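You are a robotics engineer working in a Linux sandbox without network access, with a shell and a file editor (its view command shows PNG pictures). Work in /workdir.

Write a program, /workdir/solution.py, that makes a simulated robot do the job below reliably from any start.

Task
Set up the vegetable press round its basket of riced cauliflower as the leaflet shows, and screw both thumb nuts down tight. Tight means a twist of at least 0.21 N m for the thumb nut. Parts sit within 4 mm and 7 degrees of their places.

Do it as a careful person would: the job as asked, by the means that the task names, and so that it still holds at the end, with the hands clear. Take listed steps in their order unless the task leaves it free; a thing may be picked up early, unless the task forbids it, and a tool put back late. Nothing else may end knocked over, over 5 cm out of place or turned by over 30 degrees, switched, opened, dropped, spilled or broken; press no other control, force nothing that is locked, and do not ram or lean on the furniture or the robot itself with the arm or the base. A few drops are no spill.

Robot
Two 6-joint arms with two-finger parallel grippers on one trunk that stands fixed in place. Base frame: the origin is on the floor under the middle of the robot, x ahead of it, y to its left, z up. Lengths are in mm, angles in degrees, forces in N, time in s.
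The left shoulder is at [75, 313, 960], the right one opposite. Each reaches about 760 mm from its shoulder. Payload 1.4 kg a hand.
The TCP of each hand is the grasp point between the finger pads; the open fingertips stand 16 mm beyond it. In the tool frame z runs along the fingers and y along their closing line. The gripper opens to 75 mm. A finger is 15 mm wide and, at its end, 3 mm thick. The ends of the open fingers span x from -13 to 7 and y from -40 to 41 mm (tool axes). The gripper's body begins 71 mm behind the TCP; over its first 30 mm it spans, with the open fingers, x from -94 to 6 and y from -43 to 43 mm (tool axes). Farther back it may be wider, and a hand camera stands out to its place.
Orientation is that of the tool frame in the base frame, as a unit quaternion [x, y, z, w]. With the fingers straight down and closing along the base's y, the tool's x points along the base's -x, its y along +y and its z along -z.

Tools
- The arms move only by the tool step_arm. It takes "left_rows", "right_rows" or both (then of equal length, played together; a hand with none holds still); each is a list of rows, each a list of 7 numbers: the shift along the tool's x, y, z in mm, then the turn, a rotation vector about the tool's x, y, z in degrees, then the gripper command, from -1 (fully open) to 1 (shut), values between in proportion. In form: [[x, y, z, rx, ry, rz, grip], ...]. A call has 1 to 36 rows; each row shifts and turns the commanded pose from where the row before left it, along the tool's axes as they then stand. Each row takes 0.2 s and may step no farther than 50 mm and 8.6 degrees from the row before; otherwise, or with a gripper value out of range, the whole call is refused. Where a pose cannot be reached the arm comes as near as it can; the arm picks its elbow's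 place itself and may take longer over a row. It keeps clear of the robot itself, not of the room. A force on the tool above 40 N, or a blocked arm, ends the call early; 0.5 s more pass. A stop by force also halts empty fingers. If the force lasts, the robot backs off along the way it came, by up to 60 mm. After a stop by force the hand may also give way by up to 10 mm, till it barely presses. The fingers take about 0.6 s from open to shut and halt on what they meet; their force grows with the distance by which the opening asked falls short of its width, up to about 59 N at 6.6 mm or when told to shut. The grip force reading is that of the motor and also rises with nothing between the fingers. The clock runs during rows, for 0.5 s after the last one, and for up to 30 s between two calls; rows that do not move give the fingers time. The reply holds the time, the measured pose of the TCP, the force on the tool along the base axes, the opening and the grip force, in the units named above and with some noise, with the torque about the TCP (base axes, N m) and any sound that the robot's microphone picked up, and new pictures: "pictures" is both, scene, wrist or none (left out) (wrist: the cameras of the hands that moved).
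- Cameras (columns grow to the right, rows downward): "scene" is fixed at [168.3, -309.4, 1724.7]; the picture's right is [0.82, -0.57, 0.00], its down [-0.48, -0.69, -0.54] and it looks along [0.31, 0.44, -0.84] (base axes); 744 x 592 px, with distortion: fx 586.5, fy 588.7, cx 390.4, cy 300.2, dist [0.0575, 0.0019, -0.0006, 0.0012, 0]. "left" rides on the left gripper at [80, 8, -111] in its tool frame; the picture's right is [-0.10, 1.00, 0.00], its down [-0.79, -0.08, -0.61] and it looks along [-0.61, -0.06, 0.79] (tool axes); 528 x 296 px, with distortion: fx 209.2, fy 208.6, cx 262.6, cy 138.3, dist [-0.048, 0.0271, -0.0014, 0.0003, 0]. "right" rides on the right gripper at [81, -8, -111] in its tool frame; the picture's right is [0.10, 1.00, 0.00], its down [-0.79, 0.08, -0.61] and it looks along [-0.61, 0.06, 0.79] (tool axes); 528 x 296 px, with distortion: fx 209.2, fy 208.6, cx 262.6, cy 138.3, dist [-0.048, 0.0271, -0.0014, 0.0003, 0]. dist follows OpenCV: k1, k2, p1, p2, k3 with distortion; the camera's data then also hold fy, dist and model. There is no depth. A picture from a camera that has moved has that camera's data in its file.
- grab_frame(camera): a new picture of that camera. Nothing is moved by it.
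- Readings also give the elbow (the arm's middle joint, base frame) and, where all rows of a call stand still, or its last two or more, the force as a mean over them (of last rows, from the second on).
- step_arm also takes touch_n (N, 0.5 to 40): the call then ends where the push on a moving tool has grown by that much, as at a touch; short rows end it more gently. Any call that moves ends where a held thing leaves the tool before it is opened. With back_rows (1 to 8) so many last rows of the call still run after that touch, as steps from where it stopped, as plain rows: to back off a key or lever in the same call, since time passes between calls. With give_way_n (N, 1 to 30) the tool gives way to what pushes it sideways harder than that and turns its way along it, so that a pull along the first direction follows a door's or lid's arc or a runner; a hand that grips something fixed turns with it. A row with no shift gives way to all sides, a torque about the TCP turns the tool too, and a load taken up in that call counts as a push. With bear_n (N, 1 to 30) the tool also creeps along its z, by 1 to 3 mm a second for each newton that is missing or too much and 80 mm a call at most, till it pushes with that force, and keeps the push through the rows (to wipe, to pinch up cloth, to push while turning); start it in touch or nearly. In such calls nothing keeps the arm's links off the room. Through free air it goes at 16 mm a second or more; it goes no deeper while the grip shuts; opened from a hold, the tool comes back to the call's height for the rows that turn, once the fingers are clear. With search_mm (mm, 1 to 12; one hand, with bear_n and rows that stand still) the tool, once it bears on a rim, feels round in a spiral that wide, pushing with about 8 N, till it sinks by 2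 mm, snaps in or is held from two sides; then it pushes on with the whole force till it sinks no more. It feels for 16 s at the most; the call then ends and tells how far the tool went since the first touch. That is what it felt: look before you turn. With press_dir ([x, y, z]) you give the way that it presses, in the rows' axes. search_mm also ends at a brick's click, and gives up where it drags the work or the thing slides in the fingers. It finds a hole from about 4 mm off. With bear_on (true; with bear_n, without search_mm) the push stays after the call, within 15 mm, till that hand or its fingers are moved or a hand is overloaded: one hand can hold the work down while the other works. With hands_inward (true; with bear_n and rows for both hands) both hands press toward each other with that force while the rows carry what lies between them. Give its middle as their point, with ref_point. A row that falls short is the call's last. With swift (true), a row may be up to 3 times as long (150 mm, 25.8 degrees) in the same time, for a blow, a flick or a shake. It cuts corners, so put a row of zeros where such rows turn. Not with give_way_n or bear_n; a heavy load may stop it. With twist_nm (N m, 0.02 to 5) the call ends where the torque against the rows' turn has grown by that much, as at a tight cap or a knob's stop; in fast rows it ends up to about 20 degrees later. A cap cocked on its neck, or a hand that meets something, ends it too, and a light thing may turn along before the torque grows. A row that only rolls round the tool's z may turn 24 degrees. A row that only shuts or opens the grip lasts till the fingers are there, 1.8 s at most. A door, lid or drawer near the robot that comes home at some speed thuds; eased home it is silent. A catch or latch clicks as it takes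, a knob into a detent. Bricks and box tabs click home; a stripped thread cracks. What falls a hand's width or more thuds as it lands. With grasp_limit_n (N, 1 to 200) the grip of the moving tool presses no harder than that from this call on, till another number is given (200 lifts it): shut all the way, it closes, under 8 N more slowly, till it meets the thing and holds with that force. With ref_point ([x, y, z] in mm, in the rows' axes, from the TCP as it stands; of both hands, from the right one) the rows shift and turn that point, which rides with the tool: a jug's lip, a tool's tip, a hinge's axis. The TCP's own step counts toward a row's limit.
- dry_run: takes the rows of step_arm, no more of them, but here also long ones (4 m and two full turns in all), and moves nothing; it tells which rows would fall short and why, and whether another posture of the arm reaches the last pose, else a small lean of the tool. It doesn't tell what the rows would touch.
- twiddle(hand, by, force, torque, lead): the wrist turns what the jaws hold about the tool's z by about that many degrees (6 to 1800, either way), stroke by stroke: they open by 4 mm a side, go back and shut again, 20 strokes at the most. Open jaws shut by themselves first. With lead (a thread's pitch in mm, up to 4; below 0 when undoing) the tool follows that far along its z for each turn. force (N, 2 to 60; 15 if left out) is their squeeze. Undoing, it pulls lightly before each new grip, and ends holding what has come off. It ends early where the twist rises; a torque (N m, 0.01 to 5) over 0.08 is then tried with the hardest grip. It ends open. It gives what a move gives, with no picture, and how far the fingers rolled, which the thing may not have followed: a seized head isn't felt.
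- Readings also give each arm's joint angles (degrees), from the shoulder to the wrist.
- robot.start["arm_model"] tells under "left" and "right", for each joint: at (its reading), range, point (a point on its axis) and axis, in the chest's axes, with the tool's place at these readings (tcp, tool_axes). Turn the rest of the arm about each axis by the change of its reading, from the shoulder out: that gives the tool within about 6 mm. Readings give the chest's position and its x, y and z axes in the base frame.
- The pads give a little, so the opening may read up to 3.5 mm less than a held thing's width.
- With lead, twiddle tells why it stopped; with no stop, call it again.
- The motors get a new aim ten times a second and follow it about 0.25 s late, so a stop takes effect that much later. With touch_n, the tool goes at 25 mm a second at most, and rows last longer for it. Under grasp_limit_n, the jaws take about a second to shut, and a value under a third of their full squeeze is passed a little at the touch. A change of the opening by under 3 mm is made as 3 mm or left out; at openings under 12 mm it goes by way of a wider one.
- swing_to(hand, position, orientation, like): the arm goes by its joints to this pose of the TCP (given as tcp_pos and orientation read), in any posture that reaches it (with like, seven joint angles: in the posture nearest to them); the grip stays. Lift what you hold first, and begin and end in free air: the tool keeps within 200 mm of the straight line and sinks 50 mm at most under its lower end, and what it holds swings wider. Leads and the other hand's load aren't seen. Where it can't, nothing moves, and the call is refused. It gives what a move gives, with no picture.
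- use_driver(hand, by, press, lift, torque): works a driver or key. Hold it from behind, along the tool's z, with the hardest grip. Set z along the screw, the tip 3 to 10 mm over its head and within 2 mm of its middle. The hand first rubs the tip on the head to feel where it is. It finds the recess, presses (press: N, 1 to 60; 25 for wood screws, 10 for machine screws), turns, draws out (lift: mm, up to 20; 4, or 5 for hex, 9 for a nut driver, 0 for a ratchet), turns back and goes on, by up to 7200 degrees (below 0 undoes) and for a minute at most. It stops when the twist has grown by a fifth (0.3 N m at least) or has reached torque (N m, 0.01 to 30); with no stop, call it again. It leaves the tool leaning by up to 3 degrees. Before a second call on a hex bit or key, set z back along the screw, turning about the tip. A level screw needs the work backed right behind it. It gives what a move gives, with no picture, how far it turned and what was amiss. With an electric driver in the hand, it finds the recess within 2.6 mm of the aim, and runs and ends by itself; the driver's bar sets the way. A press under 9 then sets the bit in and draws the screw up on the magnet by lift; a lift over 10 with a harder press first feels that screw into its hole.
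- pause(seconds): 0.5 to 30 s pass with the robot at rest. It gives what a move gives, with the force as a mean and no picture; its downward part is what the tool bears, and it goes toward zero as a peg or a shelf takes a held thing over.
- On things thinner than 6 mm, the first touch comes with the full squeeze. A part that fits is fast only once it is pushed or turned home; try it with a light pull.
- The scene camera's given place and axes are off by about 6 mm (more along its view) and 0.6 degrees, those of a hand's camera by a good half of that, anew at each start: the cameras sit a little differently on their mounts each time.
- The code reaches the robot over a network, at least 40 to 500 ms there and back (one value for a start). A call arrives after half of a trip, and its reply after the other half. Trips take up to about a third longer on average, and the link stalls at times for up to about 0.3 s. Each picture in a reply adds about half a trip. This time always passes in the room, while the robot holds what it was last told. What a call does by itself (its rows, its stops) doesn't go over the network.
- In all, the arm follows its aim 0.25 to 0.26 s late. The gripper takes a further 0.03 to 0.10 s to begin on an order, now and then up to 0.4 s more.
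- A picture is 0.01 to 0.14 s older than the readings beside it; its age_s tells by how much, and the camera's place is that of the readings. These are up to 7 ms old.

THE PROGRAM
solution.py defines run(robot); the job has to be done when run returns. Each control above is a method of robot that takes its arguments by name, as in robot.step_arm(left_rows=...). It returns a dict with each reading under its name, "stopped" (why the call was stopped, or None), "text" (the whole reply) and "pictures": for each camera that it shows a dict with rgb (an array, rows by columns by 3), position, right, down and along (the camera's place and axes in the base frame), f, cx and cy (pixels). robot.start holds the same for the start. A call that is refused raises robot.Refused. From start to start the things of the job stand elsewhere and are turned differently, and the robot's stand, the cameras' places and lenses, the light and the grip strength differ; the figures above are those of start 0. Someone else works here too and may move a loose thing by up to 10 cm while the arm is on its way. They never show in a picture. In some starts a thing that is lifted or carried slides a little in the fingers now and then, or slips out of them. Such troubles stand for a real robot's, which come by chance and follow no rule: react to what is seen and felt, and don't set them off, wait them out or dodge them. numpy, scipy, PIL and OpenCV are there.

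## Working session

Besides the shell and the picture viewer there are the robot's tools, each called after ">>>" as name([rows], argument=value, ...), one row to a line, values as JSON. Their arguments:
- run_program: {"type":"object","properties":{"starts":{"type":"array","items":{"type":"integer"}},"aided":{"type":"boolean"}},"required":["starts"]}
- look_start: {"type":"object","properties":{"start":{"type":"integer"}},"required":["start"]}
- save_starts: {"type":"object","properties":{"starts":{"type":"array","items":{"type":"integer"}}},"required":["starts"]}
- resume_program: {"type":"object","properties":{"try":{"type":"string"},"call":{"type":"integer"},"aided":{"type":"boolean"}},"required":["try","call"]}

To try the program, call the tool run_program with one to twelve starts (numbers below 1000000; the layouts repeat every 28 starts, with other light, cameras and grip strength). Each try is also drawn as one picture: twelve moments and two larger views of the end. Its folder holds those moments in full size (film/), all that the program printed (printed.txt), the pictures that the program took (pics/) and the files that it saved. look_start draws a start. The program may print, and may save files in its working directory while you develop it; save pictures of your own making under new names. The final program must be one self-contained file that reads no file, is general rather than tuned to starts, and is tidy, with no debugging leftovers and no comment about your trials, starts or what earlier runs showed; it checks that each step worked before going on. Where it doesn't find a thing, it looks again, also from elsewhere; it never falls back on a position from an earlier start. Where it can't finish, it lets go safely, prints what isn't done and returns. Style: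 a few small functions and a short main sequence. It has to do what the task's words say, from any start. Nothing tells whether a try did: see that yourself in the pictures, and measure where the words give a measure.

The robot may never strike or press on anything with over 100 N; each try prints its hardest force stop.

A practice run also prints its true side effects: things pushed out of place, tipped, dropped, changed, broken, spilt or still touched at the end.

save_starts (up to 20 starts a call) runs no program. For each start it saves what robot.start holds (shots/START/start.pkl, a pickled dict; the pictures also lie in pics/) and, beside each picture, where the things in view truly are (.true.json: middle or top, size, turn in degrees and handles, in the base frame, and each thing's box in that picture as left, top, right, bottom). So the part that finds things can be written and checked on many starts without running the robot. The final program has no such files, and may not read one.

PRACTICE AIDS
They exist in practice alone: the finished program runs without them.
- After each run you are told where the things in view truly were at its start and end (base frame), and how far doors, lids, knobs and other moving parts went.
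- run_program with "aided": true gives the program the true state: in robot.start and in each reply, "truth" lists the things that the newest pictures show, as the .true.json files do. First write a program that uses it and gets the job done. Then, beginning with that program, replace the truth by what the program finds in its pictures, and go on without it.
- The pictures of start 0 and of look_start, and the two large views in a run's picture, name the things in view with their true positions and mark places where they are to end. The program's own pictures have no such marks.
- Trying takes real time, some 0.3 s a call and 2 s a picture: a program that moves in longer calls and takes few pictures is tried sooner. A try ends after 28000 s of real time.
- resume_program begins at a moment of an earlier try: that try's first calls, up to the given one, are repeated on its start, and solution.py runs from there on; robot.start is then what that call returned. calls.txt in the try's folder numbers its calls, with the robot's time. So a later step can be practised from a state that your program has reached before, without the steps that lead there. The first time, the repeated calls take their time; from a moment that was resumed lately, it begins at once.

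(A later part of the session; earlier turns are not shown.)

View /workdir/v/a.png

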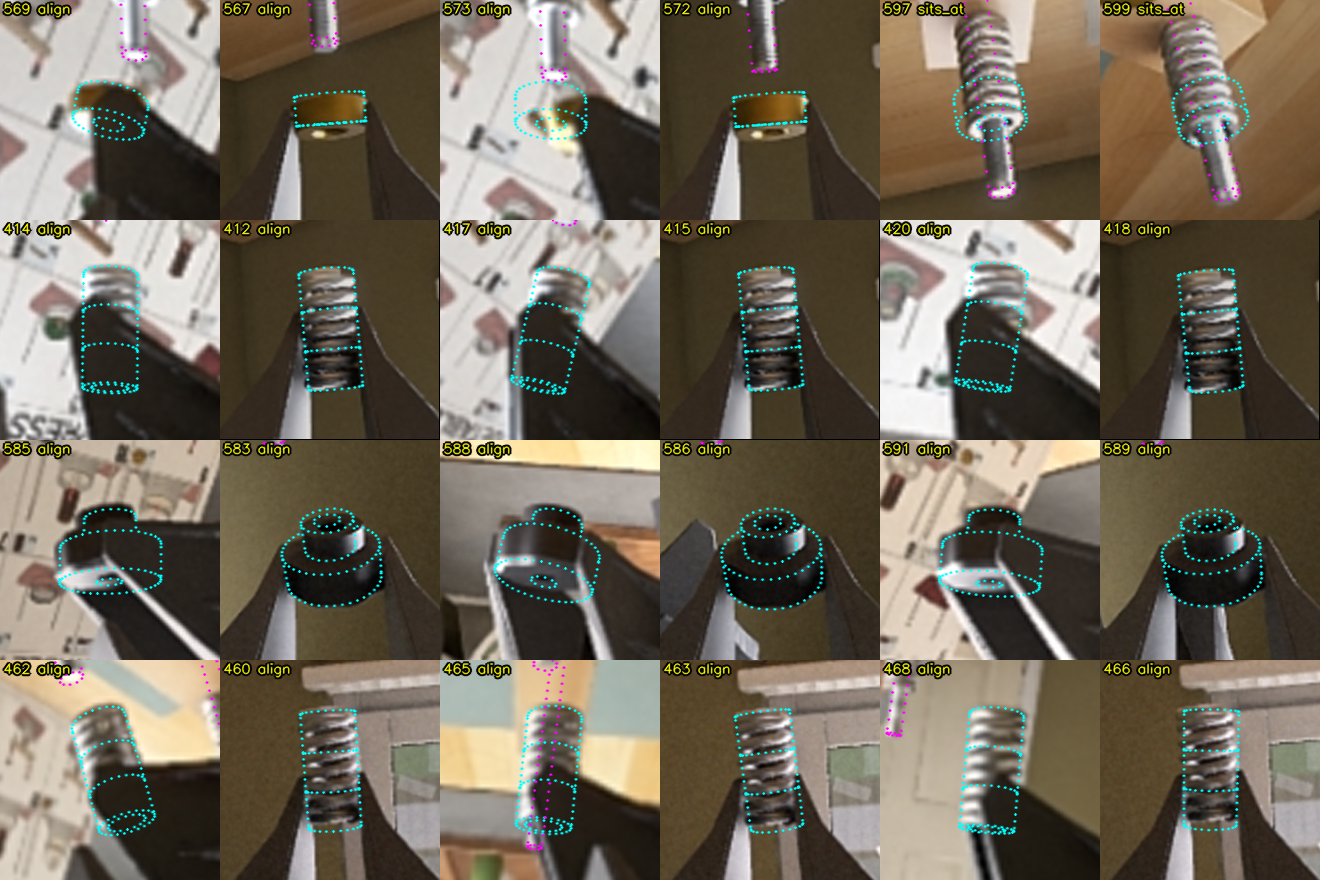

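```bash
cd /workdir && ls && wc -l src/*.py main.txt && cat src/a_shapes.py src/b_arm.py
```

```text
b0.py
b1.py
b10.py
b2.py
b3.py
b4.py
b5.py
b6.py
b7.py
b8.py
b9.py
c1.py
c10.py
c11.py
c12.py
c13.py
c2.py
c3.py
c4.py
c5.py
c6.py
c7.py
c8.py
c9.py
cam.py
d1.py
d2.py
d3.py
d4.py
d5.py
d6.py
d7.py
dev.py
ed.py
fit0.py
g4.py
g5.py
g6.py
geo.py
geo2.py
geo3.py
j1.py
j2.py
j3.py
j4.py
k1.py
k2.py
kin.py
lab
lg.py
m1.py
main.txt
mk.sh
o0.txt
o1.txt
old_e.txt
p1.py
p2.py
p3.py
p4.py
p5.py
pics
rec.py
runs
s1.py
s2.py
s3.py
s4.py
s5.py
s6.py
s7.py
s8.py
seen
shots
shots.py
solution.py
src
src_old
start0
sv.py
t1.py
t2.py
t3.py
t4.py
t5.py
t6.py
t7.py
tab.py
tr.sh
v
w1.py
w10.py
w2.py
w3.py
w4.py
w5.py
w6.py
w7.py
w8.py
w9.py
x1.py
x10.py
x11.py
x12.py
x13.py
x2.py
x3.py
x4.py
x5.py
x6.py
x7.py
x8.py
x9.py
x_common.py
xdev.py
y1.py
  146 src/a_shapes.py
  262 src/b_arm.py
  384 src/c_sight.py
  114 src/c_spot.py
  199 src/d_bench.py
  108 src/e_plan.py
  273 src/f_work.py
   23 main.txt
 1509 total
"""Sets up the vegetable press as its leaflet shows and screws both thumb nuts down tight.

Lengths are in mm, angles in degrees; a pose is a 4 x 4 matrix in the base frame.
"""
from collections import namedtuple
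from contextlib import suppress
from functools import cache, cached_property

import cv2
import numpy as np
from numpy.linalg import inv, norm
from scipy.ndimage import distance_transform_edt
from scipy.spatial.distance import cdist
from scipy.spatial.transform import Rotation


class Failed(Exception):
    """A step did not work."""


# ---------------------------------------------------------------- poses

def frame(x=0, y=0, z=0, roll=0, pitch=0, yaw=0):
    """The pose with this place and these turns; arrays give an array of poses."""
    x, y, z, *turns = np.broadcast_arrays(x, y, z, roll, pitch, yaw)
    (a, b, c), (d, e, f) = np.cos(np.radians(turns)), np.sin(np.radians(turns))
    cells = [c * b, c * e * d - f * a, c * e * a + f * d, x,
             f * b, f * e * d + c * a, f * e * a - c * d, y,
             -e, b * d, b * a, z, 0 * a, 0 * a, 0 * a, 0 * a + 1]
    return np.stack(cells, -1).reshape(x.shape + (4, 4))


def rigid(rotation, place):
    pose = np.zeros(np.shape(place)[:-1] + (4, 4))
    pose[..., :3, :3], pose[..., :3, 3], pose[..., 3, 3] = rotation, place, 1
    return pose


def carry(pose, points):
    """Points given in the pose's frame, in the frame around it."""
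    return points @ np.swapaxes(pose[..., :3, :3], -1, -2) + pose[..., None, :3, 3]


def step_between(a, b):
    """Shift and rotation vector that lead from pose a to pose b, in a's axes."""
    change = inv(a) @ b
    return np.concatenate([change[..., :3, 3], Rotation.from_matrix(change[..., :3, :3]).as_rotvec(True)], -1)


def stepped(pose, step):
    return pose @ rigid(Rotation.from_rotvec(step[..., 3:], True).as_matrix(), step[..., :3])


def line(a, b, shift, turn):
    """Poses from a to b, no more than that shift and turn apart."""
    step = step_between(a, b)
    count = int(max(norm(step[:3]) / shift, norm(step[3:]) / turn)) + 1
    return stepped(a, np.linspace(0, 1, count + 1)[:, None] * step)


def combos(*ranges):
    return [grid.ravel() for grid in np.meshgrid(*ranges, indexing='ij')]


def heading(vector):
    return np.degrees(np.arctan2(vector[..., 1], vector[..., 0]))


def lean(pose):
    return np.degrees(np.arccos(np.clip(pose[..., 2, 2], -1, 1)))


# ---------------------------------------------------------------- things

TABLE, ROD_TOP, ROD_X = 740, 235, 95
ROUNDING = 1.4  # the rounded top edges of the base and the boards show this much below their tops
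Tube = namedtuple('Tube', 'radius low high bore x rings', defaults=(0, 0, 2))
Box = namedtuple('Box', 'half_x half_y low high')
SHAPES = {
    'base': [Box(123.3, 78.9, 5.3, 28.9), Tube(73.3, 28.9, 34.6, 71.2)] + [Tube(3.8, 35, ROD_TOP - 1, 0, x) for x in (ROD_X, -ROD_X)],
    'drip pan': [Tube(68, 0, 24, 64.5), Tube(64.5, 0, 4)],
    'drain grid': [Tube(50.2, 0, 24, 46), Tube(62.5, 3.3, 7)],
    'basket': [Tube(45, 0, 74, 42), Tube(42, 0, 49)],
    'press plate': [Tube(39.7, 3, 10.5), Tube(10.8, 10.5, 34)],
    'pusher block': [Tube(21, 0, 60)],
    'cross bar': [Box(116, 18, 0, 18)] + [Tube(4.8, 0, 18, 0, x) for x in (ROD_X, -ROD_X)],
    'spring': [Tube(8.5, 0, 36, 5.7, rings=4)],
    'collar': [Tube(11, 0, 9, 4.7)],
    'thumb nut': [Tube(8, 0, 9.5, 4), Tube(15.5, 9.5, 21, 4)],
    'board': [Box(157.2, 134.9, 1.6, 6.6)],
    'leaflet': [Box(.5, 210, 0, 309)],
    'stand': [Box(174, 415, 800, 882), Box(105, 350, 882, 960)],
    'unseen parts': [Box(500, 900, 0, 85)],
    'wall': [Box(900, 100, 0, 2000)],
}


class Thing:
    """A known shape whose pose has its origin in the middle of its foot."""

    def __init__(self, name, pose):
        self.name, self.pose, self.shape = name, pose, SHAPES[name]
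        self.height, self.radius = max(solid.high for solid in self.shape), max(solid[0] for solid in self.shape)
        self.size = norm([self.radius, self.height / 2, getattr(self.shape[0], 'half_y', 0)])
        self.viewing_distance, self.failed_holds = 170 + self.radius ** 2 / 120, []

    @property
    def middle(self):
        return self.pose[:3, 3] + self.pose[:3, 2] * self.height / 2

    @property
    def centred(self):
        return rigid(self.pose[:3, :3], self.middle)

    def distance(self, points):
        x, y, z = np.moveaxis((points - self.pose[:3, 3]) @ self.pose[:3, :3], -1, 0)
        least = np.inf
        for solid in self.shape:
            if isinstance(solid, Box):
                aside = corner(abs(x) - solid.half_x, abs(y) - solid.half_y)
            else:
                out = np.hypot(x - solid.x, y)
                aside = np.maximum(out - solid.radius, solid.bore - out) if solid.bore else out - solid.radius
            least = np.minimum(least, corner(aside, np.maximum(solid.low - z, z - solid.high)))
        return least

    def skin(self):
        """Points on the top and the bottom of each solid, in the thing's own frame."""
        points = []
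        for solid in self.shape:
            if isinstance(solid, Box):
                x, y = combos(np.linspace(-solid.half_x, solid.half_x, 20), [-solid.half_y, 0, solid.half_y])
            else:
                out, around = combos(np.arange(solid.radius, solid.bore, -22), np.linspace(0, 2 * np.pi, 4 + int(solid.radius / 3), False))
                x, y = solid.x + out * np.cos(around), out * np.sin(around)
            points += [np.c_[x, y, 0 * x + z] for z in (solid.low, solid.high)]
        return np.vstack(points)

    def nudged(self, values):
        """The pose after a shift and a turn about the thing's middle, in its own axes."""
        return stepped(self.centred, values) @ frame(z=-self.height / 2)


def corner(a, b):
    """Signed distance to a corner from the signed distances to its two faces."""
    return np.hypot(np.maximum(a, 0), np.maximum(b, 0)) + np.minimum(np.maximum(a, b), 0)


# ---------------------------------------------------------------- the arms

UPPER, FORE, BEND, WRIST, HAND, ASIDE = 264, 252.3, 13.75, 73.8, 166.2, 43.9
LIMITS = np.array([[-148, 173], [-88, 118], [32, 165], [-88, 88], [2, 178], [-118, 118]])
LINK_WEIGHTS = [(11.8, 0, 132), (8.8, 0, 126), (7.8, 0, 50), (7.8, -35, -95)]  # N, at this x and z
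SOFTNESS, SLACK = np.array([0, .06, .02, .5, .9, 0]), np.array([.11, .3, .04, .04, .1, 0])  # per N m; either way
FRICTION = np.array([.18, .2, .2, .27, .3, .35])  # how far each joint trails its command when it bears no weight
STIFFNESS = np.array([1.4, 1.4, 1.4, .22, .2, .2])  # N m for each degree that a joint is kept from its command
OPEN = 75
# Sections of a finger in tool axes: z, thickness, x of its back edge. Its front edge is straight.
BLADE = np.array([[15.8, 2.4, -4.7], [8, 3.9, -12.2], [0, 5.3, -18.7], [-10, 7, -25], [-20, 11, -31.5],
                  [-30, 15.2, -38], [-40, 19.4, -46], [-56, 24, -93]])
FRONT = 6.6
PAD = frame(1, 0, 12)
# Balls (x, y, z, radius) that cover the upper arm, the forearm, the wrist and the hand.
LINK_BALLS = [
    [[0, 0, z, 55] for z in (130, 200, 264)],
    [[0, 0, z, 50] for z in (70, 130, 190, 252)],
    [[0, 0, 74, 45], [-40, 0, 74, 42], [-72, 0, 74, 42]],
    [[x, y, -84, 22] for x in (-80, -56, -32, -8) for y in (-30, 0, 30)] + [[-44, 0, z, 38] for z in (-115, -145)]
    + [[x, 0, -120, 13] for x in (0, 15, 30, 45, 60, 72)] + [[91, y, -124, 23] for y in (-6, 6)],
]


def links(side, joints):
    """Poses of the upper arm, the forearm, the wrist and the tool."""
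    swing, shoulder, elbow, bend, tip, roll = np.moveaxis(joints, -1, 0)
    upper = frame(60, side * 300, 960, yaw=-side * swing) @ frame(20, pitch=shoulder)
    fore = upper @ frame(z=UPPER, pitch=elbow - BEND)
    wrist = fore @ frame(z=FORE, pitch=bend + BEND)
    hand = wrist @ frame(z=WRIST, roll=side * (90 - tip)) @ frame(yaw=-side * roll)
    return upper, fore, wrist, hand @ frame(ASIDE, 0, HAND)


def solve_joints(side, tool):
    """Joint angles for a tool pose."""
    wrist = (tool @ [-ASIDE, 0, -HAND, 1])[..., :3] - [60, side * 300, 960]
    axes = frame(yaw=-heading(wrist)) @ tool
    pitch = np.arctan2(axes[..., 0, 2], axes[..., 2, 2]) % (2 * np.pi)
    out = np.hypot(wrist[..., 0], wrist[..., 1]) - 20 - WRIST * np.sin(pitch)
    up = wrist[..., 2] - WRIST * np.cos(pitch)
    elbow = np.arccos(np.clip((out ** 2 + up ** 2 - UPPER ** 2 - FORE ** 2) / (2 * UPPER * FORE), -1, 1))
    shoulder = np.arctan2(out, up) - np.arctan2(FORE * np.sin(elbow), UPPER + FORE * np.cos(elbow))
    angles = [-side * np.radians(heading(wrist)), shoulder, elbow, pitch - shoulder - elbow,
              side * np.arcsin(np.clip(axes[..., 1, 2], -1, 1)), -side * np.arctan2(axes[..., 1, 0], axes[..., 1, 1])]
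    return np.degrees(np.stack(angles, -1)) + [0, 0, BEND, -BEND, 90, 0]


def finger_balls(width):
    balls = []
    for z, thickness, back in BLADE:
        radius = thickness / 2
        for x in np.linspace(FRONT - radius, back + radius, int((FRONT - back) / (4 + radius)) + 1):
            balls += [[x, side * (width / 2 + radius), min(z, BLADE[0, 0] - radius), radius * 1.15] for side in (1, -1)]
    return np.array(balls)


def camera_pose(picture):
    return rigid(Rotation.from_matrix(np.c_[picture['right'], picture['down'], picture['along']]).as_matrix(), picture['position'])


def torques(side, joints, weights):
    """The torque that weights on the links put on each joint."""
    frames = links(side, joints[..., None, :] + np.eye(7, 6))
    energy = sum(weight * (pose @ [x, 0, z, 1])[..., 2] for pose, (weight, x, z) in zip(frames[-len(weights):], weights))
    return np.degrees(energy[..., 6:] - energy[..., :6]) / 1000


def sag(side, joints, push):
    """How far each joint stands beyond its reading while the tool pushes down with that force."""
    torque = torques(side, joints, LINK_WEIGHTS) - torques(side, joints, [(push, 0, 12)])
    return torque * SOFTNESS + np.tanh(torque * 20) * SLACK


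def stretch(joints):
    """How far the arm is stretched straight ahead, up to about 1: the elbow's reading may be further off there."""
    return (np.cos(np.radians(joints[..., 0])) * (151 - joints[..., 2]) - 88).clip(0) / 28


class Arm:
    """One arm: where its tool truly is, where it can go, and how it gets there."""

    def __init__(self, robot, name):
        self.robot, self.name, self.side = robot, name, 1 if name == 'left' else -1
        self.reply, self.opening, self.root = robot.start, OPEN, frame(60, self.side * 300, 960)
        self.read_mount = inv(self.read_pose) @ camera_pose(robot.start['pictures'][name])
        self.errors = np.zeros(19)  # of the joints' zeros, the root's pose, the camera's mount and the stretched elbow
        self.lag, self.aim, self.push, self.balance = np.zeros(6), self.motors, 0, np.ones(4, np.float32)
        self.other, self.engaged = None, False  # engaged: the fingers are round a part
        self.load = self.hold = self.origin = None  # what it carries, that part's pose in the tool's frame, and where it lay

    def reading(self, key):
        return np.array(self.reply[f'{self.name}_{key}'])

    @property
    def read_pose(self):
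        return rigid(Rotation.from_quat(self.reading('orientation')).as_matrix(), self.reading('tcp_pos'))

    @property
    def width(self):
        return float(self.reading('width'))

    @property
    def touching(self):
        force = self.reading('wrist_force')
        return force[2] > 4.5 or norm(force) > 10

    @property
    def motors(self):
        return solve_joints(self.side, self.read_pose)

    @property
    def joints(self):
        return self.motors + sag(self.side, self.motors, self.push) + self.lag

    @property
    def pose(self):
        return self.tool_pose(self.joints)

    @property
    def mount(self):
        return stepped(self.read_mount, self.errors[..., 12:18])

    @property
    def root_error(self):
        return stepped(self.root, self.errors[..., 6:12]) @ inv(self.root)

    def joint_errors(self, joints):
        return self.errors[..., :6] + (self.errors[..., 18] * stretch(joints))[..., None] * [0, 0, 1, 0, 0, 0]

    def tool_pose(self, joints):
        return self.root_error @ links(self.side, joints + self.joint_errors(joints))[-1]

    def read_joints(self, poses):
        joints = solve_joints(self.side, inv(self.root_error) @ poses)
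        return joints - self.joint_errors(joints - self.joint_errors(joints))

    def spare(self, poses):
        """Degrees left to the nearest joint limit; below 0 the pose is out of reach."""
        joints = self.read_joints(poses)
        return np.minimum(joints - LIMITS[:, 0], LIMITS[:, 1] - joints).min(-1)

    def balls(self, poses, width):
        """Middles and radii of the balls that cover the arm at these tool poses."""
        frames = links(self.side, solve_joints(self.side, poses))[:3] + (poses, poses)
        groups = [np.array(group) for group in LINK_BALLS] + [finger_balls(width)]
        middles = [carry(pose, group[:, :3]) for pose, group in zip(frames, groups)]
        return np.concatenate(middles, -2), np.vstack(groups)[:, 3]

    def distance(self, points):
        middles, radii = self.balls(self.pose, self.width)
        return (cdist(points.reshape(-1, 3), middles) - radii).min(1).reshape(points.shape[:-1]) - 15

    def gaps(self, poses, obstacles, width, load=None):
        """At each pose, the room left to the joints, round the arm, and round the fingers with the points of their load."""
        gaps = np.repeat(6 * self.spare(poses)[..., None], 3, -1)
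        within = gaps[..., 0] > -30
        if within.any():
            middles, radii = self.balls(poses[within], width)
            if load is not None:
                middles = np.concatenate([middles, carry(poses[within], load)], 1)
                radii = np.r_[radii, np.zeros(len(load))]
            room = np.min([middles[..., 2] - TABLE] + [obstacle.distance(middles) for obstacle in obstacles], 0) - radii
            gaps[within, 1:] = np.minimum.reduceat(room, [0, sum(map(len, LINK_BALLS))], 1)
        return gaps

    def route(self, goal, obstacles, count=500):
        """Poses to pass through on a free way to the goal; what is held stays as upright as it is."""
        ends, rng = np.array([self.pose, goal]), np.random.default_rng(0)
        load = carry(self.hold, self.load.skin()) if self.load else None
        end_gaps = self.gaps(ends, obstacles, self.width, load).clip([[-99], [-4]])

        def advance(a, b):
            """A free pose on the line from a to b, and whether it is b."""
            poses = line(a, b, 10, 3)
            from_ends = cdist(poses[:, :3, 3], ends[:, :3, 3])[..., None]
            wanted = np.minimum(end_gaps - 2 + from_ends / 6, 16).min(1)
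            free = (self.gaps(poses, obstacles, self.width, load) >= wanted).all(1)
            return poses[-1 if free.all() else int(.7 * free.argmin())], free.all()

        # Two trees of ways grow from both ends towards ever wider detours until they meet.
        scale = np.linspace(0, 1, count) ** .3
        detours = stepped(ends[0], rng.uniform(-.5, 1.5, (count, 1)).clip(0, 1) * step_between(*ends))
        detours = detours if self.load else detours @ frame(pitch=scale * rng.normal(0, 30, count))
        detours[:, :3, :3] = (frame(yaw=scale * rng.normal(0, 35, count)) @ detours)[:, :3, :3]
        detours[:, :3, 3] += scale[:, None] * rng.normal([-50, 0, 150], [130, 130, 130], (count, 3))
        trees = [[[end]] for end in ends]
        for detour in detours[self.spare(detours) > 0]:
            met = True
            for tree in trees:
                way = tree[norm(step_between(np.array([way[-1] for way in tree]), detour) * [1, 1, 1, 3, 3, 3], axis=1).argmin()]
                stop, arrived = advance(way[-1], detour)
                tree.append(way + [stop])
                met &= arrived
            if met:
                way, stops = trees[0][-1] + trees[1][-1][-2::-1], []
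                while len(way) > 1:
                    way = way[next((k for k in range(len(way) - 1, 1, -1) if advance(way[0], way[k])[1]), 1):]
                    stops.append(way[0])
                return stops
        raise Failed(f'no free way for the {self.name} arm')

    def play(self, steps, **options):
        """Runs rows of shifts and turns at the present opening; returns why they stopped early, if they did."""
        rows = [[*map(float, step), 1 - 2 * float(self.opening) / OPEN] for step in steps]
        for first in range(0, len(rows), 36):
            before = self.joints[0]
            try:
                self.reply = self.robot.step_arm(**{f'{self.name}_rows': rows[first:first + 36]}, **options)
            except self.robot.Refused as refusal:
                raise Failed(f'the robot refuses a move: {refusal}') from refusal
            self.lag[0] = np.clip(self.lag[0] + before - self.joints[0], -SLACK[0], SLACK[0])
            if self.reply['stopped']:
                return self.reply['stopped']

    def check_load(self):
        if part := self.load:
            part.pose = self.pose @ self.hold
            if self.width < GRIPS[part.name].width / 3:
                self.load = None
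                raise Failed(f'the {part.name} has slipped out of the fingers')

    def follow(self, stops, pace=40, push=None):
        """Moves in straight lines through the stops, in free air or else pushing down with the given force."""
        poses, self.push = [self.pose], push or 0
        for stop in stops:
            poses += list(line(poses[-1], stop, pace, 7.6)[1:])
        joints, lead, aims = self.read_joints(np.array(poses)), 0, [links(self.side, self.aim)[-1]]
        commands = joints - sag(self.side, joints, self.push) - self.lag + torques(self.side, joints, [(self.push, 0, 12)]) / STIFFNESS
        frictions = FRICTION + .08 * abs(torques(self.side, joints, LINK_WEIGHTS)) / STIFFNESS
        for change, command, friction in zip(np.diff(joints, axis=0), commands[1:], frictions[1:]):
            lead = np.clip(lead + 3 * change, -friction, friction)
            aims += list(line(aims[-1], links(self.side, command + lead)[-1], 49, 8.5)[1:])
        stopped = self.play(step_between(np.array(aims[:-1]), np.array(aims[1:])))
        self.aim = self.motors if stopped else command + lead
        if push is None and not self.touching:
            self.aim = self.aim.clip(self.motors - friction, self.motors + friction)
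        self.check_load()
        if stopped:
            raise Failed(f'the {self.name} arm has met something')

    def settle(self, goal, within=1.2):
        """Repeats a move until the tool is that near to the goal; if it meets something, it eases off."""
        for _ in range(8):
            miss = step_between(self.pose, goal)
            if norm(miss[:3]) < within and norm(miss[3:]) < within:
                break
            self.follow([goal])
            if self.touching:
                self.follow([frame(z=2) @ self.pose], push=0)
                break

    def set_opening(self, opening):
        if opening != self.opening:
            self.opening = opening
            self.play(np.zeros((1, 6)))

    def look(self):
        self.play(np.zeros((1, 6)), pictures='wrist')
        return View(self, self.reply['pictures'][self.name])
```

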